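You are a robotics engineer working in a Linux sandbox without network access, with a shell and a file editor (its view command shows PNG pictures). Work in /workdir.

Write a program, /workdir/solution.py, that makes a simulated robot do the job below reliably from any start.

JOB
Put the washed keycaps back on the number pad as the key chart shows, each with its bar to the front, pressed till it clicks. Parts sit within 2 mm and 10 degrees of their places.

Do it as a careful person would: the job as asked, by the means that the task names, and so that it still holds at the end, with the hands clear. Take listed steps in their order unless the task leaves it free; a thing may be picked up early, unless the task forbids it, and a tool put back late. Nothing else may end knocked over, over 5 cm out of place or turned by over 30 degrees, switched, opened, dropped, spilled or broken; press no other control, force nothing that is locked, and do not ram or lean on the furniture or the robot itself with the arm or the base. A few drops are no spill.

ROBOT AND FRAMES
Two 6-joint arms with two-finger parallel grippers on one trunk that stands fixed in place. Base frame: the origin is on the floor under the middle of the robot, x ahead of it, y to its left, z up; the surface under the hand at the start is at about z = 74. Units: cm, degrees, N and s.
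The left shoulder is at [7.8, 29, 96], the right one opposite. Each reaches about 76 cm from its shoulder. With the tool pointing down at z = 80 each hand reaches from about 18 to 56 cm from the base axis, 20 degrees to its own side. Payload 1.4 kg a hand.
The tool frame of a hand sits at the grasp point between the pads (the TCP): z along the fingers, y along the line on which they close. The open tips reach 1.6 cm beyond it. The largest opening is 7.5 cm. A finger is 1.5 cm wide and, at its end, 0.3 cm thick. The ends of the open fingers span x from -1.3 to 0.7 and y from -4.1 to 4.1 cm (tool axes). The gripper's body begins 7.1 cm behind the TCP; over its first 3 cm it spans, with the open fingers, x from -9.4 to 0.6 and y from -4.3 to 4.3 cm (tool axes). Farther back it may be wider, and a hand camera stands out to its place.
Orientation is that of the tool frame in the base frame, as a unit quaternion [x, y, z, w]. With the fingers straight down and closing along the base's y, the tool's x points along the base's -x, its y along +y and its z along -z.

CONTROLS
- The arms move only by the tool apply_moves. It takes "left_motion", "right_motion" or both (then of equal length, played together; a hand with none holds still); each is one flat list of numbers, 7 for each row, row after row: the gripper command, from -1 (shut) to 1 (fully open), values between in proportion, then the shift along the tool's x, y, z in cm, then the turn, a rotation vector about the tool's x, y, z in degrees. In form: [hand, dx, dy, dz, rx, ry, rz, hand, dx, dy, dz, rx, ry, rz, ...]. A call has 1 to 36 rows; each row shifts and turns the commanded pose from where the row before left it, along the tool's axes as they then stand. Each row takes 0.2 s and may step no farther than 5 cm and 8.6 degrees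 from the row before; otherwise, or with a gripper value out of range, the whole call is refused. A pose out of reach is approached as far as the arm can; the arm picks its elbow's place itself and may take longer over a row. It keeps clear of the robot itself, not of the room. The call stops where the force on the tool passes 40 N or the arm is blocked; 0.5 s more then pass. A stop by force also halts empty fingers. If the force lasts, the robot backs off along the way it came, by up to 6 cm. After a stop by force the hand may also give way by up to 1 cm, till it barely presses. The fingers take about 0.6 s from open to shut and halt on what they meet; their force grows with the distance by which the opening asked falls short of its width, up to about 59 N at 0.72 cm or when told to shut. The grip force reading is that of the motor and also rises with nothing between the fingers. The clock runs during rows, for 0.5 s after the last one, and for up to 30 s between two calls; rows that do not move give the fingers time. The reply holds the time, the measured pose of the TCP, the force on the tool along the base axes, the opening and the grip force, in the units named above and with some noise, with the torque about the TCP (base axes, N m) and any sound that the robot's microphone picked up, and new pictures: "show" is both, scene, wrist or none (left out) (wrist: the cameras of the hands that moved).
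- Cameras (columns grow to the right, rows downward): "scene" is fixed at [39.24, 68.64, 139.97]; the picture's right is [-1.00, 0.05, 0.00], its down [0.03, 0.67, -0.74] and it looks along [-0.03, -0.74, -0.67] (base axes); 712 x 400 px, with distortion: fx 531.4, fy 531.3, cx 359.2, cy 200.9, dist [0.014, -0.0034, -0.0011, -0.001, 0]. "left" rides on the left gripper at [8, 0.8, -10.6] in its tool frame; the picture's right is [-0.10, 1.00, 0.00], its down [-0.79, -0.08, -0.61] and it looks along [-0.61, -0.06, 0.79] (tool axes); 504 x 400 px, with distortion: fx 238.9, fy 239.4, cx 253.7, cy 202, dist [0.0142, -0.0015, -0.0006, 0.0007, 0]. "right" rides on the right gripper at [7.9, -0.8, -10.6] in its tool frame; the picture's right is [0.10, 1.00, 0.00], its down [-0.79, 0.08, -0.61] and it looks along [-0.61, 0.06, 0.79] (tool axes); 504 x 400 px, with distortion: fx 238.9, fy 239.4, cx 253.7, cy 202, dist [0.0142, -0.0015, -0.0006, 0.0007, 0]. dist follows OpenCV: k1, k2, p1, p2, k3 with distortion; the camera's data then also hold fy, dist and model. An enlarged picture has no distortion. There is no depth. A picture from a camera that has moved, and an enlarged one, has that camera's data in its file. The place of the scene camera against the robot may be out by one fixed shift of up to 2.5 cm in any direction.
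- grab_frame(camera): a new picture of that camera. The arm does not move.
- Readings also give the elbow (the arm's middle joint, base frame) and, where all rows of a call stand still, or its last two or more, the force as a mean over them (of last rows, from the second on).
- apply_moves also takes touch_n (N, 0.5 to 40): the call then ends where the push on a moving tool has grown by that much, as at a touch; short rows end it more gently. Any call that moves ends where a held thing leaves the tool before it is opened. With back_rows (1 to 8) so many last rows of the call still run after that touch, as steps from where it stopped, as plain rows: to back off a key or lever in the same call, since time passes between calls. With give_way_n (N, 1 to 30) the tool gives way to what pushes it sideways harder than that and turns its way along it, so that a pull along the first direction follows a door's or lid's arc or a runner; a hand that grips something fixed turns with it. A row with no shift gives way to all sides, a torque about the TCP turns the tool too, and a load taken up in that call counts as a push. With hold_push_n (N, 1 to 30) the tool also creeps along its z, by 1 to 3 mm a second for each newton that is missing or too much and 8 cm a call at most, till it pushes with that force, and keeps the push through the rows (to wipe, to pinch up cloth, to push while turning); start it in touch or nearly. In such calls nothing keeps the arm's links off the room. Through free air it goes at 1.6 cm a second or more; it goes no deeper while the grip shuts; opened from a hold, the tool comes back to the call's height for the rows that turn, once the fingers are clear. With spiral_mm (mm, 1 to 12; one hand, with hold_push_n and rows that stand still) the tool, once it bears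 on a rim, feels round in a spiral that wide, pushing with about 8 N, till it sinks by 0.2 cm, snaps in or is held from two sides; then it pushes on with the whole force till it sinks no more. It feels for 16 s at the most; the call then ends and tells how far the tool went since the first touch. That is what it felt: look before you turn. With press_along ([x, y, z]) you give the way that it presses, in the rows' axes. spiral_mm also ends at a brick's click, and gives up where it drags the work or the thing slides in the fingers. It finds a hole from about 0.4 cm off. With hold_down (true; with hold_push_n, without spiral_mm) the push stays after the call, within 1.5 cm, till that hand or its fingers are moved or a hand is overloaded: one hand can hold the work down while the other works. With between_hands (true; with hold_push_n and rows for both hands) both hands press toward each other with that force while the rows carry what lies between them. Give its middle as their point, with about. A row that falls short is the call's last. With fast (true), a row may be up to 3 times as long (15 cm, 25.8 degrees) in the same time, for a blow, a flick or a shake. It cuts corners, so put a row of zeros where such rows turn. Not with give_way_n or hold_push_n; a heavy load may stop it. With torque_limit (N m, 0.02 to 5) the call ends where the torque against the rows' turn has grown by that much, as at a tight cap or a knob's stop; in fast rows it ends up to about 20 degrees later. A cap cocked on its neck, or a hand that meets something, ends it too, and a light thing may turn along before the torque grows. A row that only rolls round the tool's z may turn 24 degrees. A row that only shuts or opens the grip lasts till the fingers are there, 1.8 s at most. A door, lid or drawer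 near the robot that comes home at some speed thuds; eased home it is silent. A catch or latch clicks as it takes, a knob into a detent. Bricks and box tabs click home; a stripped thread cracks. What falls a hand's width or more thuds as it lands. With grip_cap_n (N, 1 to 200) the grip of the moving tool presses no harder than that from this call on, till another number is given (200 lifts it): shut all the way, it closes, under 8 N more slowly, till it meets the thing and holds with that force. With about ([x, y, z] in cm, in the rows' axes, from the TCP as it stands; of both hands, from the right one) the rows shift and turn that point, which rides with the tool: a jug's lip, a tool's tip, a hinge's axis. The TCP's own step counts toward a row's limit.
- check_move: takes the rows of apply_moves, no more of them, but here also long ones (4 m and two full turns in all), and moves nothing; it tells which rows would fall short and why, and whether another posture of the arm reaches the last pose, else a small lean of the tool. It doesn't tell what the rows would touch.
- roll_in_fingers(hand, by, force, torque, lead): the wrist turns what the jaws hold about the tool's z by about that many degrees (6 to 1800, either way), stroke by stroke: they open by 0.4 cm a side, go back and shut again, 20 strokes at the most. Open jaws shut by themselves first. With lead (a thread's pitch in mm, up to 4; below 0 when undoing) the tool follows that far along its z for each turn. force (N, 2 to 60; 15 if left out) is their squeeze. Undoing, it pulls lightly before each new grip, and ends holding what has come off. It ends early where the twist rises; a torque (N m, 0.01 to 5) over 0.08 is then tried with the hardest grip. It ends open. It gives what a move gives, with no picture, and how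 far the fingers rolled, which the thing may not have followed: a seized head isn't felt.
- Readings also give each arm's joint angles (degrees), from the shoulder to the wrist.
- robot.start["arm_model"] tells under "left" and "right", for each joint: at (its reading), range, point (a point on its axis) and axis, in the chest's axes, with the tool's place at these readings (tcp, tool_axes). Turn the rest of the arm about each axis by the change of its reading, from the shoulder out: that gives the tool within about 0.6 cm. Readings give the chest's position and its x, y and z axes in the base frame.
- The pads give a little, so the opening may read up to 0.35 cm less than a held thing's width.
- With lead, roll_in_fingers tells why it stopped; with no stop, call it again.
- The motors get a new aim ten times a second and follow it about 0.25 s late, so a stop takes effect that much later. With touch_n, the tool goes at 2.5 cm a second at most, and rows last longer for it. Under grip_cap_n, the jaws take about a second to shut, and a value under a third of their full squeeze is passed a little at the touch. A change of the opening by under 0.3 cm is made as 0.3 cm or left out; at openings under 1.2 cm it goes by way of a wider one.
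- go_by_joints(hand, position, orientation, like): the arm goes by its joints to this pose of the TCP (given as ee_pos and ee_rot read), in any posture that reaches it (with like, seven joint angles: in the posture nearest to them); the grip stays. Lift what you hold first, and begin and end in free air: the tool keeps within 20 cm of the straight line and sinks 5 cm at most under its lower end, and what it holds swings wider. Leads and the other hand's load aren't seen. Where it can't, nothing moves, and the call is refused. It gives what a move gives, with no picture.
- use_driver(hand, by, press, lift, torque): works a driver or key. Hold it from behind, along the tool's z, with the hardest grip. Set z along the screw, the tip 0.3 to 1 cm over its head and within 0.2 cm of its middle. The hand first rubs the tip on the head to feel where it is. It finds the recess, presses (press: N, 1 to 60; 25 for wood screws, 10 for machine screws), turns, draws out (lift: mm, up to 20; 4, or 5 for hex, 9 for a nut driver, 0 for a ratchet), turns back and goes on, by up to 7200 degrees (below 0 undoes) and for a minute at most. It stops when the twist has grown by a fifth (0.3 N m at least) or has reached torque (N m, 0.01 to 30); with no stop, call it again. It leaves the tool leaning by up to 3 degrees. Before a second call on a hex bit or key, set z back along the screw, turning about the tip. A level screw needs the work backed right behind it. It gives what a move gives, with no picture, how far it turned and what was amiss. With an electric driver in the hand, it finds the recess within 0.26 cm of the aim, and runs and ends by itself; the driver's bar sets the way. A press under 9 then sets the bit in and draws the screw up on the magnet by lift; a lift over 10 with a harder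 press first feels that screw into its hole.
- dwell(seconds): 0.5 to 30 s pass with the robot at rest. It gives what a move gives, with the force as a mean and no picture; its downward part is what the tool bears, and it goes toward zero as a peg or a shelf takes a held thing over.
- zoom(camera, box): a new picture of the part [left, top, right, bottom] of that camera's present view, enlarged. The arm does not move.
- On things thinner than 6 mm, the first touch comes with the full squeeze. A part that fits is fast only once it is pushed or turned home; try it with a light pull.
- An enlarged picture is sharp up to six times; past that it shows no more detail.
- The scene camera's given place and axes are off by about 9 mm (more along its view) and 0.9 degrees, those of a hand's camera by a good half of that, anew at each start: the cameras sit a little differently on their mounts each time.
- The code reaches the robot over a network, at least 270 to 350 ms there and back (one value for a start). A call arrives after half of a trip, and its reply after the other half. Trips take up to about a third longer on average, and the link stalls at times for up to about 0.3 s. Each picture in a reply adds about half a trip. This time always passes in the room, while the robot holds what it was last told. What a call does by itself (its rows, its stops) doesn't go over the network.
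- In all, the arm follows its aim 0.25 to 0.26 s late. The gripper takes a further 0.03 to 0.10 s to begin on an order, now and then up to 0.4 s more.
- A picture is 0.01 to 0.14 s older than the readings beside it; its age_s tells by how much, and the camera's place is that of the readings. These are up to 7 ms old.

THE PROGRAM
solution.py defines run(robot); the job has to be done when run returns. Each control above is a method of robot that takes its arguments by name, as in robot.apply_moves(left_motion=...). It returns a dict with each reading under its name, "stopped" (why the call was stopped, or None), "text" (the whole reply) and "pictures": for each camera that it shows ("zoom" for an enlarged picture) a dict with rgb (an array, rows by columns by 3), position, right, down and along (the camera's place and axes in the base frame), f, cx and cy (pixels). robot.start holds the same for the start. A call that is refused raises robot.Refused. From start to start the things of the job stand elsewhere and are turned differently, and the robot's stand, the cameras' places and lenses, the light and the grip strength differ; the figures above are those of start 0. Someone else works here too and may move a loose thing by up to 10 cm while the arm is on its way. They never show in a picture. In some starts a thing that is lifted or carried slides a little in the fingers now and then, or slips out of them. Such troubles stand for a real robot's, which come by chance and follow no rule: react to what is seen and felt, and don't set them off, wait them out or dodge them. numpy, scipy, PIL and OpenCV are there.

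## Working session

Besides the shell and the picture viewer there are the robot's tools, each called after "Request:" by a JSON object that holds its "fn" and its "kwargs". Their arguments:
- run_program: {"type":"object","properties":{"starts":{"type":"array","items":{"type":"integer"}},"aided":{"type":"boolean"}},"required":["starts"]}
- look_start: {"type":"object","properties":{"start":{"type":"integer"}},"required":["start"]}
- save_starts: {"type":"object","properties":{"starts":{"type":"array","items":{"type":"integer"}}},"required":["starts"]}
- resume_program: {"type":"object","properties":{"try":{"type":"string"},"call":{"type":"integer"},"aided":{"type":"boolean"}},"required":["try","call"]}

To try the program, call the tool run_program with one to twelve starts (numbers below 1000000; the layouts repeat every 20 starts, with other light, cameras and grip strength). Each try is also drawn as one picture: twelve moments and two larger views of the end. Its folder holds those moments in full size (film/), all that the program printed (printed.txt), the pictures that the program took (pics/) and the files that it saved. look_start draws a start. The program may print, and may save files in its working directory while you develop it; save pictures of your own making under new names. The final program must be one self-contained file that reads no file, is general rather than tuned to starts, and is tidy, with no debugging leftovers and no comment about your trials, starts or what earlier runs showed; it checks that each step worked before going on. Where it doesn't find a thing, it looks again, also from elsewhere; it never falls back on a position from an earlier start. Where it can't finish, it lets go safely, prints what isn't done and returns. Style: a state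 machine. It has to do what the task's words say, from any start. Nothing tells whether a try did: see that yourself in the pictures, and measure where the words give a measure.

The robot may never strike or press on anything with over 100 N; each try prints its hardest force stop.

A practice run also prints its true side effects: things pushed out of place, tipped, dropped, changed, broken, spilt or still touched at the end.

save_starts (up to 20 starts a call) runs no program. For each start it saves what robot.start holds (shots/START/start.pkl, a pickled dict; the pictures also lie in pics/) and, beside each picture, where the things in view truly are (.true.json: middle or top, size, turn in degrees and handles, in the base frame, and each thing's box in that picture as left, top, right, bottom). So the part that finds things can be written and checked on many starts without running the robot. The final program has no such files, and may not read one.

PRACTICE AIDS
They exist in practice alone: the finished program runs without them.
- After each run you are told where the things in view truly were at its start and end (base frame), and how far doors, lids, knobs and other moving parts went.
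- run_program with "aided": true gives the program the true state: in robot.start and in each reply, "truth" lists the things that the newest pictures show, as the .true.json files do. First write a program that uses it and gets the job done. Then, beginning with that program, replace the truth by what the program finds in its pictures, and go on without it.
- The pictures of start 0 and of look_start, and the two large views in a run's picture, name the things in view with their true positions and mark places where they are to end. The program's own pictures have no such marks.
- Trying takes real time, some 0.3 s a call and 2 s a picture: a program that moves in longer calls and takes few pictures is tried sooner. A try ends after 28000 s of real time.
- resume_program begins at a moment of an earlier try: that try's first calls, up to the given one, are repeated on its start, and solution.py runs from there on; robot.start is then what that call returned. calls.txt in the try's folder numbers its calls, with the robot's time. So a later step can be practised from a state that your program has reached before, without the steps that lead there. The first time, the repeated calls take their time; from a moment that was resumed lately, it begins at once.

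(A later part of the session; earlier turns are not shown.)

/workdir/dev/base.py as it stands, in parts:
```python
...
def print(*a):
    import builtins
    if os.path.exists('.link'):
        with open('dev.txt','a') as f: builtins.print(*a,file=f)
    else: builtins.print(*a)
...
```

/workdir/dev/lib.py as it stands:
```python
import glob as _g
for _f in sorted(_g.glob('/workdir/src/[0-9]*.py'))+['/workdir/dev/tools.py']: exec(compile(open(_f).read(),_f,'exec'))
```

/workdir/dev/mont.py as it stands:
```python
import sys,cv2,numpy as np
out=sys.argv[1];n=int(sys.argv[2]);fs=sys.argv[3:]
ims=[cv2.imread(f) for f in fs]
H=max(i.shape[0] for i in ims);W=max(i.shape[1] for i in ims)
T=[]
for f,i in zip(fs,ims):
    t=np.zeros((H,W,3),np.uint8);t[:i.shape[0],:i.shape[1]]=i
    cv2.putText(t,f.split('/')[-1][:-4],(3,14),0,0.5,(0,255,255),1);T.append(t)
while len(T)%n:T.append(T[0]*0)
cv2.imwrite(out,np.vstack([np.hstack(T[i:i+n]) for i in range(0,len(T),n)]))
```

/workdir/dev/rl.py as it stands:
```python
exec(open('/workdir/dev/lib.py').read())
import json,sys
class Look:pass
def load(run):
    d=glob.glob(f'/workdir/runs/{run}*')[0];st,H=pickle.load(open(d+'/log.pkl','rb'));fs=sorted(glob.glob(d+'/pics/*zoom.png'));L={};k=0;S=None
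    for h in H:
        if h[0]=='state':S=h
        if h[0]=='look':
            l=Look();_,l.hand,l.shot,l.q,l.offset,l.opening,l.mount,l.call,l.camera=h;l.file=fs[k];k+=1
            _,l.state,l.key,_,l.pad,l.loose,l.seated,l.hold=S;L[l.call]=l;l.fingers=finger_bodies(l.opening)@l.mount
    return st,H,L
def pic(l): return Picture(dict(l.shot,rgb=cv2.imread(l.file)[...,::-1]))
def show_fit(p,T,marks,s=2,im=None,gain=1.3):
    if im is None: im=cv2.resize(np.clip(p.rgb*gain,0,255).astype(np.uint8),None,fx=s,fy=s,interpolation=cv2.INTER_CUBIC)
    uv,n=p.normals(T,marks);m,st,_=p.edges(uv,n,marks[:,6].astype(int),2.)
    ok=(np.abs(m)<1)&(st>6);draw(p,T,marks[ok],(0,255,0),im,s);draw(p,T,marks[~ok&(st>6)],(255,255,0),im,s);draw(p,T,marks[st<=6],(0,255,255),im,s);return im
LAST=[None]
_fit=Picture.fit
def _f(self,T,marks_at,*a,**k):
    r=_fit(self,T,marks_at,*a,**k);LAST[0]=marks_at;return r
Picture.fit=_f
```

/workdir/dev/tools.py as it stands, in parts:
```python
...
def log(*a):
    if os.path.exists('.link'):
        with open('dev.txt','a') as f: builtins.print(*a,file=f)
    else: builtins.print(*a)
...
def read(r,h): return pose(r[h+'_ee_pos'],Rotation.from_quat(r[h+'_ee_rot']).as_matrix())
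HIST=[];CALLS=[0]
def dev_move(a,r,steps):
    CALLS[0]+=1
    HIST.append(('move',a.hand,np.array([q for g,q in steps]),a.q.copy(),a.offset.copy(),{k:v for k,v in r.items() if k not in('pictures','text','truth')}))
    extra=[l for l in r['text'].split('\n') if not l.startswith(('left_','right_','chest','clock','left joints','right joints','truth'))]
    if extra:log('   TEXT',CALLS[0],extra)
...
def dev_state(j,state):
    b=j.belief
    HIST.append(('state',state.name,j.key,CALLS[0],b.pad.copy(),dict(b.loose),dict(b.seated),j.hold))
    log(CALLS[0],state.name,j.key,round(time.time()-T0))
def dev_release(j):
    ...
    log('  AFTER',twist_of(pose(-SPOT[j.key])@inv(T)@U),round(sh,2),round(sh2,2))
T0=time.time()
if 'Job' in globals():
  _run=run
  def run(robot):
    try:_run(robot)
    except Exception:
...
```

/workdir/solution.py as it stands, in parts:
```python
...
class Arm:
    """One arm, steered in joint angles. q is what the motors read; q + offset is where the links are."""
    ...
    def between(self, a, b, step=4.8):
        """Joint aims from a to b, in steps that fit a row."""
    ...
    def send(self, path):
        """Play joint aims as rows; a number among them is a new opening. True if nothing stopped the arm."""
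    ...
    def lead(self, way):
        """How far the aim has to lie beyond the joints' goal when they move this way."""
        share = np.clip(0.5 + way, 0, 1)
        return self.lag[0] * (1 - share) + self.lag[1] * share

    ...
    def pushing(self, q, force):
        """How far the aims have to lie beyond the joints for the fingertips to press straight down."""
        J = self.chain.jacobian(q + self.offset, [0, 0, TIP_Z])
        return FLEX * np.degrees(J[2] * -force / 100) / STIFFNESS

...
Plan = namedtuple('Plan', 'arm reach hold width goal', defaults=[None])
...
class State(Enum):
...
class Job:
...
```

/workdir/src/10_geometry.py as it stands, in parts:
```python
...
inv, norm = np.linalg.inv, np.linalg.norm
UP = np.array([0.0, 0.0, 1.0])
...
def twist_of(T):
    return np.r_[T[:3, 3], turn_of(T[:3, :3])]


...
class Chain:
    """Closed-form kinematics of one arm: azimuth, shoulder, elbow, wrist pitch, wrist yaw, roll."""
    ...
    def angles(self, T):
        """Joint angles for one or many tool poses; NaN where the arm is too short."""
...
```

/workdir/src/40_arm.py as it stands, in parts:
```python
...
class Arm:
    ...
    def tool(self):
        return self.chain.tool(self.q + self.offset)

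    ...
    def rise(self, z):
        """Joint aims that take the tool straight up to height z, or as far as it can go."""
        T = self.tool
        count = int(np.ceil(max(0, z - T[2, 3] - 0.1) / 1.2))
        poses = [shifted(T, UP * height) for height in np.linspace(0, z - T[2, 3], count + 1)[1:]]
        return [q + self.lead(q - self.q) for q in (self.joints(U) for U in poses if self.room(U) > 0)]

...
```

```bash
cd /workdir; sed -i "s/'right joints','truth'))\]/'right joints','truth','stops so far'))]/" dev/tools.py; cat > /tmp/a.py <<'E'
exec(open('/workdir/dev/rl.py').read())
st,H,L=load('019');ch=Chain(st,'left');n=0;prev=None
for h in H:
    if h[0]=='state':S=h[1];key=h[2];continue
    n+=1
    if h[0]=='look':
        if S in('GRASP',) and n<90:print(n,'   look dq',h[3]-prev)
        continue
    if h[1]!='left':continue
    aim,q,r=h[2][-1],h[3],h[5]
    if S=='PRESS' and n<170 or (n<90 and n>50):
        d=twist_of(inv(ch.tool(q))@ch.tool(aim))
        print(n,S,key,len(h[2]),'aim-q',aim-q,'cart',norm(d[:3]).round(1),norm(d[3:]).round(1),'F',r['left_force'],'z',r['left_ee_pos'][2],'STOP' if r['stopped'] else '')
    prev=q
E
python3 /tmp/a.py
```

```text
52 SEARCH None 4 aim-q [ 0.04 -0.49 -0.17  1.05 -0.73  0.64] cart 0.5 1.0 F [3.3, 0.8, 0.3] z 92.33 
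56 APPROACH minus 10 aim-q [-0.28  0.76  0.33 -1.11 -0.81  0.64] cart 1.0 1.2 F [-3.1, -1.2, 0.0] z 78.46 
58 GRASP minus 9 aim-q [-0.32  1.19  0.12 -0.11 -0.59 -0.16] cart 1.2 1.4 F [0.8, -0.3, -0.1] z 76.09 
59    look dq [ 0.01  0.3  -0.7   0.47 -0.11  0.11]
60 GRASP minus 4 aim-q [-0.16  0.86  0.52 -0.5  -0.43 -0.11] cart 1.1 1.0 F [-4.5, -0.8, 1.8] z 75.98 
61 CARRY minus 12 aim-q [-0.17  0.69 -0.12 -0.1   0.44 -0.36] cart 0.5 0.7 F [0.6, -0.2, 0.6] z 80.5 STOP
62 RELEASE minus 5 aim-q [-0.11 -1.55  0.77 -0.21  0.13 -0.02] cart 1.0 1.0 F [4.6, -1.8, -1.0] z 82.63 
63 APPROACH star 8 aim-q [-0.01 -0.3   0.54 -0.27  0.39 -0.77] cart 0.2 0.9 F [1.6, -1.3, -0.5] z 78.79 
65 GRASP star 9 aim-q [-0.21  0.82  0.19 -0.35 -0.65 -0.25] cart 0.7 1.0 F [0.2, -0.5, 1.0] z 75.87 
66    look dq [ 0.15  0.08 -0.11  0.04 -0.2   0.17]
67 GRASP star 8 aim-q [-0.3   0.93  0.3  -0.62 -0.37 -0.57] cart 0.8 0.8 F [0.1, 0.0, 1.0] z 76.0 
68    look dq [ 0.11  0.04 -0.04 -0.09 -0.14  0.18]
69 GRASP star 4 aim-q [-0.31  0.67  0.   -0.09 -0.26 -0.32] cart 0.5 0.7 F [0.5, -0.2, 0.6] z 75.74 
70 CARRY star 11 aim-q [-0.05  1.06 -1.5   1.12 -0.77  0.68] cart 0.4 1.2 F [-3.8, 1.1, -0.2] z 79.99 
72 INSERT star 11 aim-q [-0.16  1.92  0.74 -0.67 -1.14 -0.29] cart 2.1 2.3 F [-2.9, 0.8, 5.0] z 77.59 
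74 PRESS star 4 aim-q [ 0.08  5.78  2.94 -1.44 -2.83  0.2 ] cart 6.7 7.8 F [-1.9, 0.9, 17.1] z 77.37 
75 PRESS star 3 aim-q [-0.01  7.6   4.42 -2.12 -3.85  0.18] cart 9.1 10.6 F [0.0, 0.2, 23.6] z 77.2 
76 PRESS star 3 aim-q [ 0.09  9.36  4.43 -1.65 -4.68  0.2 ] cart 10.7 13.0 F [-2.7, 0.9, 28.0] z 76.74 
77 PRESS star 5 aim-q [ 0.05  0.13 -0.39  0.41 -0.27  0.16] cart 0.1 0.3 F [4.7, -2.3, 1.8] z 77.58 
78 RELEASE star 5 aim-q [-0.01 -1.44 -0.57  0.18 -0.2  -0.05] cart 1.5 1.8 F [0.3, -0.3, -1.0] z 79.24 
80 APPROACH slash 16 aim-q [-0.14  1.15  0.41 -0.41  0.59 -0.31] cart 1.1 1.3 F [0.3, 1.3, 0.9] z 78.75 
82 GRASP slash 9 aim-q [-0.09  0.86  0.3  -0.52 -0.56  0.08] cart 0.8 0.9 F [0.3, 0.9, 0.5] z 76.41 
83    look dq [-0.05 -0.07  0.16 -0.18 -0.02  0.04]
84 GRASP slash 4 aim-q [-0.06  0.94 -0.09 -0.22 -0.56  0.1 ] cart 0.7 0.9 F [0.4, 0.5, 2.6] z 76.32 
85 CARRY slash 13 aim-q [-0.08  1.44 -1.83  1.28 -0.69  0.2 ] cart 0.5 1.2 F [-6.4, 1.7, -0.1] z 80.61 
87 INSERT slash 11 aim-q [-0.23  2.03  0.92 -1.05 -0.42 -0.27] cart 2.2 1.9 F [0.6, 0.6, 6.6] z 77.97 
89 INSERT slash 12 aim-q [-0.16  2.31  0.05 -0.48 -0.89 -0.27] cart 2.0 2.1 F [-4.3, 1.5, 4.8] z 77.7 
91 PRESS slash 6 aim-q [-0.04  9.62  3.96 -3.97  1.28  0.07] cart 10.1 9.7 F [1.0, -0.4, 28.4] z 77.14 
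92 PRESS slash 2 aim-q [-0.06 11.97  4.57 -4.62  1.71  0.05] cart 12.4 12.0 F [1.0, -0.1, 1.5] z 77.83 STOP
93 PRESS slash 2 aim-q [-0.04  0.39 -0.65  0.51 -0.15  0.01] cart 0.1 0.3 F [-0.7, 0.3, 1.9] z 77.77 
111 PRESS lock 6 aim-q [ 0.02  8.34  4.31 -4.52  1.34  0.15] cart 9.1 8.2 F [-0.7, -0.7, 29.1] z 76.63 
112 PRESS lock 2 aim-q [-0.04 10.48  5.74 -5.84  1.81  0.1 ] cart 11.5 10.5 F [1.7, 0.3, 1.7] z 77.5 STOP
113 PRESS lock 2 aim-q [-0.03  0.13 -0.08  0.02 -0.06 -0.  ] cart 0.1 0.1 F [2.6, 0.0, 5.1] z 77.51 
131 PRESS nine 6 aim-q [ 0.02  8.18  3.83 -3.48  1.44 -0.03] cart 8.7 8.6 F [-0.7, -1.2, 27.0] z 76.84 
132 PRESS nine 5 aim-q [ 0.05 -0.33  0.42 -0.26 -0.23  0.26] cart 0.1 0.3 F [-1.1, 0.7, 2.9] z 77.42 
146 PRESS eight 6 aim-q [-0.01  7.83  4.3  -1.03 -4.93  0.15] cart 9.2 12.1 F [0.5, -1.1, 28.8] z 76.64 
147 PRESS eight 2 aim-q [-0.01  9.79  5.88 -1.9  -6.31  0.16] cart 11.6 15.1 F [-0.3, -2.1, 0.6] z 77.46 STOP
148 PRESS eight 2 aim-q [-0.04  0.06 -0.07 -0.12 -0.27  0.11] cart 0.1 0.3 F [1.9, -0.5, 4.9] z 77.43 
164 PRESS seven 6 aim-q [-0.02  7.92  3.64 -3.37  2.19  0.42] cart 8.2 8.5 F [0.2, -0.1, 27.3] z 77.21 
165 PRESS seven 4 aim-q [-0.25  0.07 -0.3   0.41  0.24 -0.11] cart 0.2 0.3 F [2.2, -0.2, 4.7] z 77.77 
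```

```bash
cd /workdir; python3 - <<'E'
s=open('dev/tools.py').read()
s=s.replace('''    log(CALLS[0],state.name''','''    HIST.append(('job',CALLS[0],state.name,freeze(j)))
    log(CALLS[0],state.name''')
s=s.replace("T0=time.time()",'''def freeze(j):
    import copy
    def f(v):
        if isinstance(v,Arm):return('ARM',v.hand)
        if isinstance(v,Plan):return('PLAN',[f(x) for x in v])
        if isinstance(v,(list,tuple)):return type(v)(f(x) for x in v)
        if isinstance(v,State):return('STATE',v.name)
        if isinstance(v,dict) and any(isinstance(k,Arm) for k in v):return('BYARM',{k.hand:x for k,x in v.items()})
        return copy.deepcopy(v)
    d=lambda o:{k:f(v) for k,v in vars(o).items() if k not in('robot','wide','chain','belief','arms')}
    return d(j),d(j.belief),[d(a) for a in j.arms]
def thaw(robot,run,call,last=True):
    st,H=pickle.load(open(glob.glob(f'/workdir/runs/{run}*/log.pkl')[0],'rb'))
    now=robot.start;robot.start=st;j=Job(robot);A={a.hand:a for a in j.arms}
    _,_,state,(dj,db,da)=[h for h in H if h[0]=='job' and h[1]==call][-1 if last else 0]
    def g(v):
        if isinstance(v,tuple) and len(v)==2 and isinstance(v[0],str):
            if v[0]=='ARM':return A[v[1]]
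            if v[0]=='PLAN':return Plan(*[g(x) for x in v[1]])
            if v[0]=='STATE':return State[v[1]]
            if v[0]=='BYARM':return{A[k]:x for k,x in v[1].items()}
        if isinstance(v,(list,tuple)):return type(v)(g(x) for x in v)
        return v
    for o,d in zip([j,j.belief]+j.arms,[dj,db]+da):
        for k,v in d.items():setattr(o,k,g(v))
    CALLS[0]=call;return j,State[state]
def old_arm(robot,run,call,hand='left'):
    st,H=pickle.load(open(glob.glob(f'/workdir/runs/{run}*/log.pkl')[0],'rb'));robot.start=st;a=Arm(robot,hand)
    for h in [h for h in H if h[0] in('move','look')][:call]:
        if h[1]!=hand:continue
        a.q,a.offset=h[3],h[4]
        if h[0]=='move':a.aim=h[2][-1] if not h[5]['stopped'] else h[3];a.opening=h[5][hand+'_opening']
        else:a.mount=h[6]
    CALLS[0]=call;return a
T0=time.time()''')
s=s.replace('''  _run=run
  def run(robot):
    try:_run(robot)''','''  _run=run
  def run(robot):
    try:globals().get('experiment',_run)(robot)''')
open('dev/tools.py','w').write(s)
E
cat > dev/exp.sh <<'E'
cd /workdir; cat src/[0-9]*.py dev/tools.py - > solution.py; python3 -c "import solution"
E
cat > /tmp/a.py <<'E'
exec(open('/workdir/dev/rl.py').read())
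st,H,L=load('019');ch=Chain(st,'left');n=0;prev=None
print({k:v for k,v in L[59].shot.items()})
HH=[h for h in H if h[0] in('move','look')]
for a,b in zip(HH,HH[1:]):
    if a[0]=='move' and b[0]=='look' and a[1]==b[1]=='left':
        qj=np.array(a[5]['left_joint angles'])[ch.JOINTS]*ch.signs+ch.zero
        if b[7]<110:print(b[7],'pose-j',a[3]-qj,'cam-j',b[3]-qj,'elbow',qj[2].round(),'cart j',ch.tool(qj)[:3,3]-ch.tool(a[3])[:3,3])
print(a[5])
E
python3 /tmp/a.py
bash dev/exp.sh <<'E'
def experiment(robot):
    a=old_arm(robot,'019',90);a.grip=0;q0=a.q.copy()
    for F in (22,24,25,26,27,28,29,30,31,32):
        ex=a.pushing(q0,F);aim=q0+ex+a.lead(ex);a.send(a.between(a.aim,aim,2.)+[aim]*2);r=HIST[-1][5]
        d=twist_of(inv(a.chain.tool(a.q))@a.chain.tool(aim));log(F,aim-a.q,norm(d[:3]).round(1),norm(d[3:]).round(1),r['left_force'],r['left_ee_pos'],r['left_torque'])
        if r['stopped'] or 'snap' in a.text:break
E
```

```text
{'position': array([50.56, 52.31, 85.81]), 'right': array([0.94, 0.35, 0.02]), 'down': array([ 0.24, -0.68,  0.7 ]), 'along': array([ 0.26, -0.65, -0.72]), 'f': 1065.0, 'cx': 246.3, 'cy': 235.4, 'age_s': 0.084}
2 pose-j [ 0.05  0.01 -0.07  0.1   0.02 -0.  ] cam-j [ 0.14 -0.04 -0.07  0.12 -0.09  0.16] elbow 95.0 cart j [ 0.02 -0.02 -0.03]
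6 pose-j [-0.02 -0.02 -0.04  0.01  0.05  0.06] cam-j [ 0.05  0.05  0.09 -0.16 -0.06  0.09] elbow 56.0 cart j [-0.01  0.   -0.03]
31 pose-j [ 0.08 -0.08  0.16 -0.19 -0.08  0.13] cam-j [ 0.13  0.03  0.13 -0.16 -0.1   0.16] elbow 57.0 cart j [-0.03 -0.02  0.01]
38 pose-j [-0.   -0.11  0.25 -0.18 -0.   -0.  ] cam-j [ 0.03 -0.01  0.11 -0.15 -0.05  0.01] elbow 56.0 cart j [ 0.02 -0.02  0.02]
43 pose-j [ 0.03 -0.07  0.11 -0.1   0.01 -0.02] cam-j [ 0.06 -0.04  0.05 -0.08  0.01  0.08] elbow 77.0 cart j [ 0.01 -0.02  0.01]
48 pose-j [ 0.01  0.09 -0.1   0.16 -0.03  0.07] cam-j [ 0.03  0.02  0.09 -0.   -0.08  0.09] elbow 58.0 cart j [ 0.03 -0.    0.03]
53 pose-j [ 0.03 -0.05  0.09 -0.11  0.02  0.07] cam-j [ 0.12 -0.03  0.02  0.04 -0.06  0.23] elbow 62.0 cart j [-0.   -0.04  0.  ]
57 pose-j [ 0.01 -0.04  0.04 -0.12  0.   -0.04] cam-j [ 0.01  0.28 -0.6   0.3  -0.08  0.08] elbow 39.0 cart j [-0.03 -0.02 -0.01]
59 pose-j [ 0.08 -0.09  0.19 -0.13 -0.07  0.03] cam-j [ 0.09  0.21 -0.51  0.34 -0.19  0.14] elbow 42.0 cart j [ 0.03 -0.04  0.01]
64 pose-j [ 0.12 -0.01 -0.03  0.03 -0.04  0.06] cam-j [ 0.17  0.02 -0.1   0.08 -0.16  0.19] elbow 88.0 cart j [-0.02 -0.07 -0.02]
66 pose-j [-0.01 -0.09  0.02 -0.02  0.07 -0.06] cam-j [ 0.13 -0.01 -0.09  0.02 -0.13  0.12] elbow 92.0 cart j [-0.02 -0.01 -0.05]
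68 pose-j [ 0.05  0.01 -0.12  0.09 -0.03 -0.  ] cam-j [ 0.17  0.05 -0.16 -0.   -0.16  0.17] elbow 92.0 cart j [-0.05 -0.02 -0.03]
71 pose-j [ 0.   -0.01  0.1  -0.03  0.04 -0.04] cam-j [ 0.07  0.19 -0.38  0.16 -0.13  0.15] elbow 42.0 cart j [ 0.03 -0.02  0.03]
73 pose-j [ 0.05  0.15 -0.22  0.26  0.    0.08] cam-j [ 0.12  0.21 -0.46  0.27 -0.14  0.16] elbow 43.0 cart j [ 0.02 -0.05  0.02]
79 pose-j [ 0.08  0.06 -0.1   0.01 -0.06  0.06] cam-j [ 0.16  0.29 -0.62  0.22 -0.18  0.19] elbow 41.0 cart j [-0.05 -0.04  0.01]
81 pose-j [ 0.08 -0.05 -0.   -0.04  0.01 -0.06] cam-j [ 0.09 -0.1   0.08 -0.08 -0.03  0.07] elbow 70.0 cart j [-0.08 -0.   -0.04]
83 pose-j [ 0.07 -0.02 -0.14  0.14 -0.02 -0.  ] cam-j [ 0.02 -0.09  0.03 -0.04 -0.03  0.03] elbow 70.0 cart j [-0.06  0.   -0.07]
86 pose-j [ 0.01  0.03 -0.14  0.05 -0.05  0.09] cam-j [-0.05 -0.11  0.07 -0.05 -0.05  0.07] elbow 36.0 cart j [-0.03  0.01 -0.03]
88 pose-j [ 0.01 -0.12  0.2  -0.13 -0.09  0.01] cam-j [ 0.   -0.07  0.07 -0.   -0.11  0.08] elbow 36.0 cart j [ 0.01  0.01 -0.02]
90 pose-j [-0.02 -0.04  0.13 -0.1   0.12  0.04] cam-j [ 0.   -0.05  0.09 -0.05 -0.07  0.11] elbow 37.0 cart j [ 0.01 -0.02  0.03]
95 pose-j [ 0.05  0.03 -0.06 -0.02  0.08  0.03] cam-j [ 0.13 -0.07  0.14 -0.15 -0.08  0.1 ] elbow 37.0 cart j [-0.05 -0.06  0.  ]
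97 pose-j [ 0.05  0.   -0.01 -0.03  0.11  0.06] cam-j [ 0.   -0.04 -0.02  0.03 -0.01  0.04] elbow 87.0 cart j [-0.05 -0.05  0.  ]
99 pose-j [ 0.02 -0.04 -0.02 -0.01 -0.02  0.08] cam-j [-0.02 -0.   -0.01 -0.04 -0.1   0.08] elbow 87.0 cart j [-0.03  0.   -0.03]
101 pose-j [ 0.04 -0.02  0.12 -0.11  0.07  0.05] cam-j [ 0.01  0.01  0.02  0.02 -0.04 -0.01] elbow 88.0 cart j [ 0.   -0.06  0.03]
103 pose-j [ 0.04 -0.05 -0.01  0.03 -0.    0.01] cam-j [-0.01  0.   -0.01 -0.01 -0.03  0.02] elbow 87.0 cart j [-0.02 -0.02 -0.04]
106 pose-j [ 0.06  0.    0.06 -0.01 -0.03  0.07] cam-j [ 0.07 -0.04  0.13 -0.03 -0.03  0.12] elbow 41.0 cart j [ 0.02 -0.05  0.02]
108 pose-j [ 0.02 -0.1   0.2  -0.18  0.11 -0.  ] cam-j [ 0.07 -0.07  0.11 -0.1  -0.02  0.06] elbow 42.0 cart j [-0.01 -0.05  0.01]
1.6
```

Request:
{"fn": "resume_program", "kwargs": {"try": "019_start24", "call": 90}}

```text
start 24: the program ran to its end; ended at 141 s after 5 calls; force stops 0; side effects: kp slash is still touched; kp star is still touched; picture: runs/020_start24/film.png
truly, at the start (base frame, cm): number pad middle [48.5, 15.0, 74.7], turned -90.0 degrees; lock keycap middle [38.1, 8.7, 74.5], turned -52.0 degrees; slash keycap middle [29.9, -6.3, 74.5], turned -79.0 degrees; star keycap middle [42.0, 27.5, 74.5], turned -43.0 degrees; minus keycap middle [53.9, 43.8, 74.5], turned -65.0 degrees; seven keycap middle [36.0, 3.3, 74.5], turned -114.0 degrees; eight keycap middle [56.0, 22.8, 74.5], turned -95.0 degrees; nine keycap middle [40.4, -3.3, 74.5], turned -83.0 degrees; plus keycap middle [32.6, 22.3, 74.5], turned -127.0 degrees; four keycap middle [49.0, 31.8, 74.5], turned -98.0 degrees; five keycap middle [44.3, 6.9, 74.5], turned -85.0 degrees; six keycap middle [48.5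, 1.0, 74.5], turned -41.0 degrees; one keycap middle [49.6, 6.7, 74.5], turned -90.0 degrees; two keycap middle [53.7, -4.8, 74.5], turned -104.0 degrees; three keycap middle [54.9, 35.9, 74.5], turned -53.0 degrees; enter keycap middle [49.3, 36.4, 74.5], turned 3.0 degrees
truly, at the end (base frame, cm):
```

```bash
cd /workdir; cat runs/020*/dev.txt; python3 dev/mont.py v/m.png 3 $(ls runs/019*/pics/*zoom.png | sed -n '64,69p')
```

```text
22 [-0.15  8.63  4.04 -3.71  1.1  -0.1 ] 9.3 9.0 [-0.2, -0.9, 25.6] [51.9, 15.99, 77.26] [0.02, 0.0, 0.0]
24 [-0.06  9.22  4.35 -4.07  1.25 -0.13] 9.9 9.6 [-0.6, -0.2, 27.3] [51.79, 15.92, 77.14] [-0.01, 0.01, 0.02]
25 [-0.01  9.57  4.35 -4.08  1.19 -0.09] 10.2 9.9 [-2.0, 0.9, 28.3] [51.76, 15.92, 77.05] [0.0, 0.01, -0.04]
26 [ 0.01 10.13  4.22 -3.98  1.31 -0.07] 10.7 10.4 [1.4, -0.7, 29.5] [51.76, 15.88, 77.08] [0.01, 0.0, -0.03]
   TEXT 95 ['heard: snap']
27 [-0.03 10.07  4.22 -3.92  1.34  0.  ] 10.6 10.5 [0.1, 0.6, 29.7] [51.64, 15.94, 76.67] [-0.17, -0.01, -0.07]
END 95 91
```

View /workdir/v/m.png

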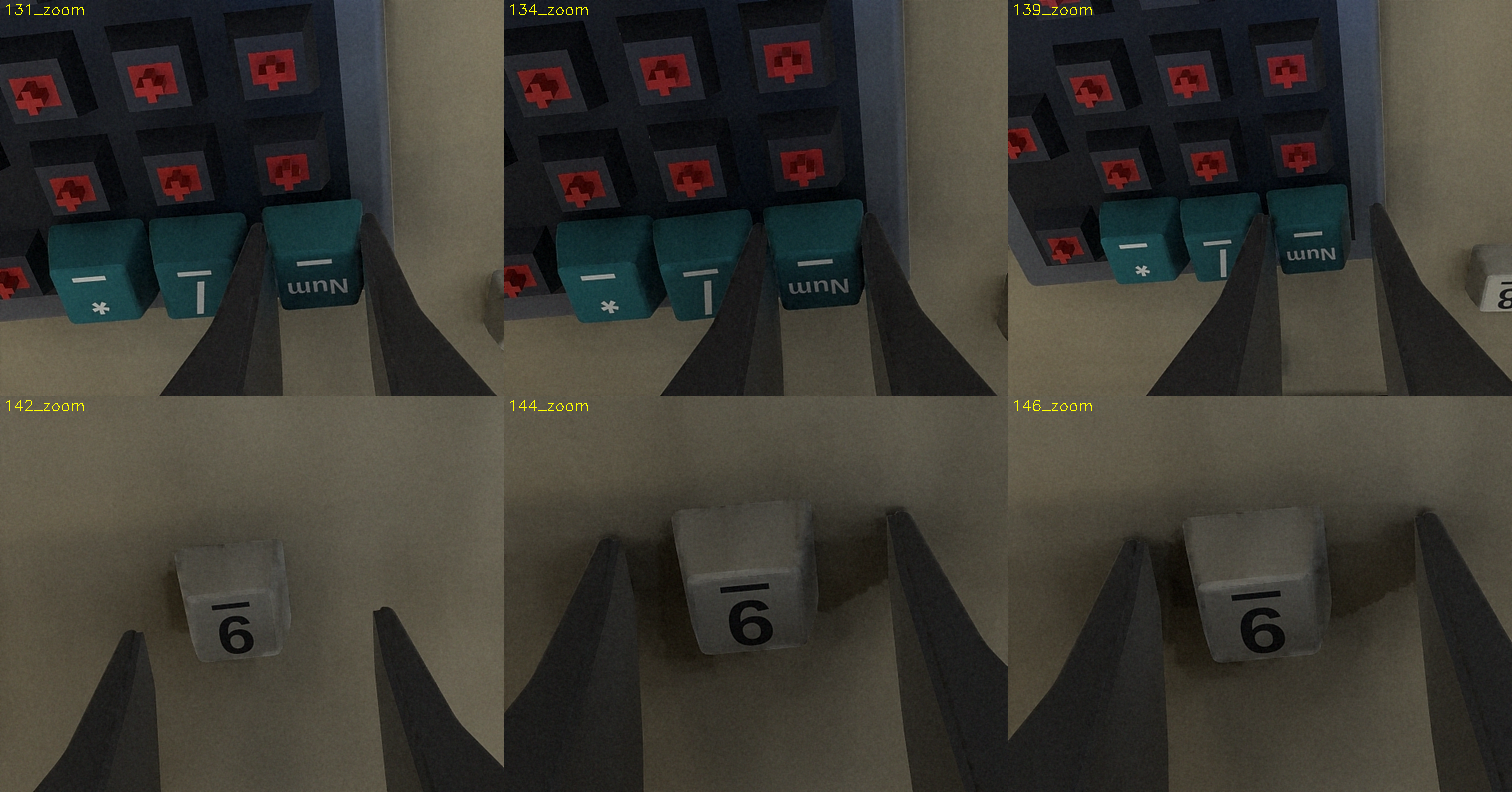

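```bash
cd /workdir; bash dev/exp.sh <<'E'
def experiment(robot):
    a=old_arm(robot,'019',90);a.grip=0;q0=a.q.copy()
    def rep(t):
        r=HIST[-1][5];d=twist_of(inv(a.chain.tool(a.q))@a.chain.tool(a.aim));log(t,a.aim-a.q,norm(d[:3]).round(1),norm(d[3:]).round(1),r['left_force'],r['left_ee_pos'],r['left_torque'])
    for F in (26,27.5,28.5,29.5,30.5,32,34,36):
        ex=a.pushing(q0,F);aim=q0+ex+a.lead(ex);ok=a.send(a.between(a.aim,aim,2.)+[aim]*2);rep(F)
        if not ok:break
    a.send(a.between(a.aim,q0,3.)+[q0]);a.send([2.1]*3+a.rise(a.tool[2,3]+4));rep('up')
    def probe():
        q=a.q.copy();res=[]
        for s in (1,-1,1,-1):
            a.send([q+2*s,q+2*s]);res.append(a.aim-a.q)
        log('bias',np.mean(res,0),'fric',(res[0]-res[1]+res[2]-res[3])/4);a.send([q,q])
    probe()
    T=a.chain.tool(a.aim+[0,-1,1,0,0,0]);r=robot.go_by_joints(hand='left',position=[float(x) for x in T[:3,3]],orientation=[float(x) for x in Rotation.from_matrix(T[:3,:3]).as_quat()],like=HIST[-1][5]['left_joint angles'])
    log([l for l in r['text'].split('\n') if not l.startswith(('right','chest'))]);a.read(r);a.aim=a.chain.angles(T);log(a.aim-a.q)
    a.send([a.aim]*2);rep('still')
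    probe()
E
```

```text
(no output)
```

Request:
{"fn": "resume_program", "kwargs": {"try": "019_start24", "call": 90}}

```text
start 24: the program ran to its end; ended at 157 s after 16 calls; force stops 0; side effects: none; picture: runs/021_start24/film.png
truly, at the start (base frame, cm): number pad middle [48.5, 15.0, 74.7], turned -90.0 degrees; lock keycap middle [38.1, 8.7, 74.5], turned -52.0 degrees; slash keycap middle [29.9, -6.3, 74.5], turned -79.0 degrees; star keycap middle [42.0, 27.5, 74.5], turned -43.0 degrees; minus keycap middle [53.9, 43.8, 74.5], turned -65.0 degrees; seven keycap middle [36.0, 3.3, 74.5], turned -114.0 degrees; eight keycap middle [56.0, 22.8, 74.5], turned -95.0 degrees; nine keycap middle [40.4, -3.3, 74.5], turned -83.0 degrees; plus keycap middle [32.6, 22.3, 74.5], turned -127.0 degrees; four keycap middle [49.0, 31.8, 74.5], turned -98.0 degrees; five keycap middle [44.3, 6.9, 74.5], turned -85.0 degrees; six keycap middle [48.5, 1.0, 74.5], turned -41.0 degrees; one keycap middle [49.6, 6.7, 74.5], turned -90.0 degrees; two keycap middle [53.7, -4.8, 74.5], turned -104.0 degrees; three keycap middle [54.9, 35.9, 74.5], turned -53.0 degrees; enter keycap middle [49.3, 36.4, 74.5], turned 3.0 degrees
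truly, at the end (base frame, cm):
```

```bash
cd /workdir; cat runs/021*/dev.txt
```

```text
26 [-0.01  9.93  4.52 -4.24  1.23 -0.09] 10.6 10.3 [0.9, 0.1, 29.9] [51.76, 15.92, 77.05] [-0.01, -0.02, -0.03]
   TEXT 92 ['stopped in row 3 (left hand): the arm was blocked (hand on something outside); the commanded pose is now the measured one']
27.5 [0. 0. 0. 0. 0. 0.] 0.0 0.0 [0.5, -0.8, 0.0] [52.03, 15.8, 77.81] [-0.02, 0.04, -0.02]
up [-0.2  -2.04 -1.59  1.18 -0.3   0.02] 2.5 2.5 [0.1, 0.7, -0.9] [51.67, 16.14, 80.5] [0.01, -0.03, 0.04]
bias [ 0.02  0.01 -2.66  1.6  -0.15  0.02] fric [-0.05  0.71  1.03  0.01  0.59  0.3 ]
['clock: 149.0', 'left_ee_pos: [51.42, 15.89, 80.88]', 'left_ee_rot: [-0.012, 1.0, -0.005, 0.027]', 'left_force: [-2.2, 0.6, 0.2]', 'left_torque: [-0.02, -0.01, 0.0]', 'left_opening: 2.09', 'left_grasp_force: 0.0', 'left_joint angles: [15.8, 62.4, 0.0, 48.5, 66.0, 90.4, 17.3]', 'left_elbow: [30.41, 23.1, 108.21]', 'stops so far: 1']
[ 0.19  0.06 -0.19  0.26  0.43  0.32]
still [ 0.17  0.08 -0.23  0.28  0.42  0.41] 0.3 0.5 [-3.0, 0.4, -0.6] [51.42, 15.9, 80.88] [0.0, -0.01, 0.0]
bias [ 0.02 -0.1  -0.33  0.17  0.04  0.1 ] fric [0.17 1.48 0.04 0.63 0.6  0.4 ]
END 105 20
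```

```bash
cd /workdir; bash dev/exp.sh <<'E'
def experiment(robot):
    a=old_arm(robot,'019',90);a.grip=0;q0=a.q.copy()
    def rep(t):
        r=HIST[-1][5];d=twist_of(inv(a.chain.tool(a.q))@a.chain.tool(a.aim));log(t,a.aim-a.q,norm(d[:3]).round(1),norm(d[3:]).round(1),r['left_force'],r['left_ee_pos'],r['left_torque'])
    for F in (20,):
        ex=a.pushing(q0,F);aim=q0+ex+a.lead(ex);ok=a.send(a.between(a.aim,aim,2.)+[aim]*2);rep(F)
    for n in (22,26,30):
        d=a.chain.tool(a.aim)[:3,:3].T@-UP
        r=robot.apply_moves(left_motion=[-1,0,0,0,0,0,0]*12,hold_push_n=n,press_along=[float(x) for x in d],show='none')
        log(n,[l for l in r['text'].split('\n') if not l.startswith(('right','chest','left_e','left_j'))],r['left_ee_pos']);a.read(r)
        a.send([a.aim]*3);rep('still')
        if r['stopped']:break
E
```

```text
(no output)
```

Request:
{"fn": "resume_program", "kwargs": {"try": "019_start24", "call": 90}}

```text
start 24: the program ran to its end; ended at 149 s after 7 calls; force stops 0; side effects: kp slash is still touched; kp star is still touched; picture: runs/022_start24/film.png
truly, at the start (base frame, cm): number pad middle [48.5, 15.0, 74.7], turned -90.0 degrees; lock keycap middle [38.1, 8.7, 74.5], turned -52.0 degrees; slash keycap middle [29.9, -6.3, 74.5], turned -79.0 degrees; star keycap middle [42.0, 27.5, 74.5], turned -43.0 degrees; minus keycap middle [53.9, 43.8, 74.5], turned -65.0 degrees; seven keycap middle [36.0, 3.3, 74.5], turned -114.0 degrees; eight keycap middle [56.0, 22.8, 74.5], turned -95.0 degrees; nine keycap middle [40.4, -3.3, 74.5], turned -83.0 degrees; plus keycap middle [32.6, 22.3, 74.5], turned -127.0 degrees; four keycap middle [49.0, 31.8, 74.5], turned -98.0 degrees; five keycap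 middle [44.3, 6.9, 74.5], turned -85.0 degrees; six keycap middle [48.5, 1.0, 74.5], turned -41.0 degrees; one keycap middle [49.6, 6.7, 74.5], turned -90.0 degrees; two keycap middle [53.7, -4.8, 74.5], turned -104.0 degrees; three keycap middle [54.9, 35.9, 74.5], turned -53.0 degrees; enter keycap middle [49.3, 36.4, 74.5], turned 3.0 degrees
truly, at the end (base frame, cm):
```

```bash
cd /workdir; cat runs/022*/dev.txt
```

```text
20 [-0.17  7.96  3.82 -3.34  1.05 -0.11] 8.6 8.5 [-1.1, 0.7, 23.7] [52.01, 15.96, 77.36] [0.02, -0.03, -0.01]
22 ['clock: 138.2', 'left_force: [1.0, -1.0, 22.8]', 'left_mean force: [1.2, -0.39, 23.57]', 'left_torque: [0.0, -0.03, -0.06]', 'left_opening: 1.58', 'left_grasp_force: 30.8', "left joints allow a turn about the tool's z of: [140.0, -100.0]"] [51.99, 15.95, 77.36]
still [-0.16  7.91  3.89 -3.46  1.08 -0.09] 8.6 8.4 [2.4, -1.0, 22.8] [51.97, 15.95, 77.35] [0.01, 0.02, -0.03]
26 ['clock: 142.9', 'left_force: [-2.8, 0.0, 26.2]', 'left_mean force: [-1.31, 0.16, 25.08]', 'left_torque: [-0.02, -0.03, 0.03]', 'left_opening: 1.58', 'left_grasp_force: 30.4', "left joints allow a turn about the tool's z of: [140.0, -100.0]"] [52.01, 15.95, 77.31]
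still [-0.16  7.91  3.8  -3.27  1.05 -0.1 ] 8.6 8.5 [-3.1, 0.9, 26.3] [52.01, 15.95, 77.31] [-0.01, -0.02, 0.0]
30 ['clock: 147.6', 'left_force: [-2.8, 1.2, 29.1]', 'left_mean force: [-3.48, 1.28, 28.35]', 'left_torque: [-0.12, -0.02, -0.01]', 'left_opening: 1.58', 'left_grasp_force: 30.5', "left joints allow a turn about the tool's z of: [140.0, -100.0]", 'heard: snap'] [51.96, 15.94, 77.08]
still [-0.17  7.21  4.6  -3.81  1.18 -0.21] 8.4 8.1 [-3.2, 2.3, 28.8] [51.96, 15.94, 77.08] [-0.13, -0.03, 0.02]
END 94 24
```

```bash
cd /workdir; ls; ls src dev; wc -l src/* dev/*; cat dev/build.sh dev/exp.sh
```

```text
dev
pics
runs
shots
solution.py
src
start0
v
dev:
arm0.py
ba_cap.py
ba_cap2.py
ba_cap3.py
ba_pad.py
ba_rest.py
base.py
build.sh
build0.sh
capviews.pkl
exp.sh
kin.py
legends.pkl
legends.py
legends_old.pkl
lib.py
mklegends.py
mont.py
rl.py
t_find.py
t_find2.py
t_plan.py
tools.py
vis0.py

src:
00_head.py
10_geometry.py
20_shapes.py
25_legends.py
30_vision.py
35_find.py
40_arm.py
50_belief.py
60_plan.py
70_job.py
       9 src/00_head.py
     115 src/10_geometry.py
     112 src/20_shapes.py
      65 src/25_legends.py
     172 src/30_vision.py
     117 src/35_find.py
     170 src/40_arm.py
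      77 src/50_belief.py
     115 src/60_plan.py
     249 src/70_job.py
     117 dev/arm0.py
      53 dev/ba_cap.py
      50 dev/ba_cap2.py
      50 dev/ba_cap3.py
      48 dev/ba_pad.py
      23 dev/ba_rest.py
      50 dev/base.py
       1 dev/build.sh
       1 dev/build0.sh
      95 dev/capviews.pkl
       1 dev/exp.sh
      51 dev/kin.py
      97 dev/legends.pkl
      37 dev/legends.py
      73 dev/legends_old.pkl
       2 dev/lib.py
      14 dev/mklegends.py
      10 dev/mont.py
      21 dev/rl.py
      22 dev/t_find.py
      27 dev/t_find2.py
      26 dev/t_plan.py
      89 dev/tools.py
      97 dev/vis0.py
    2256 total
cd /workdir; cat src/[0-9]*.py dev/tools.py > solution.py; python3 -c "import solution"
cd /workdir; cat src/[0-9]*.py dev/tools.py - > solution.py; python3 -c "import solution"
```

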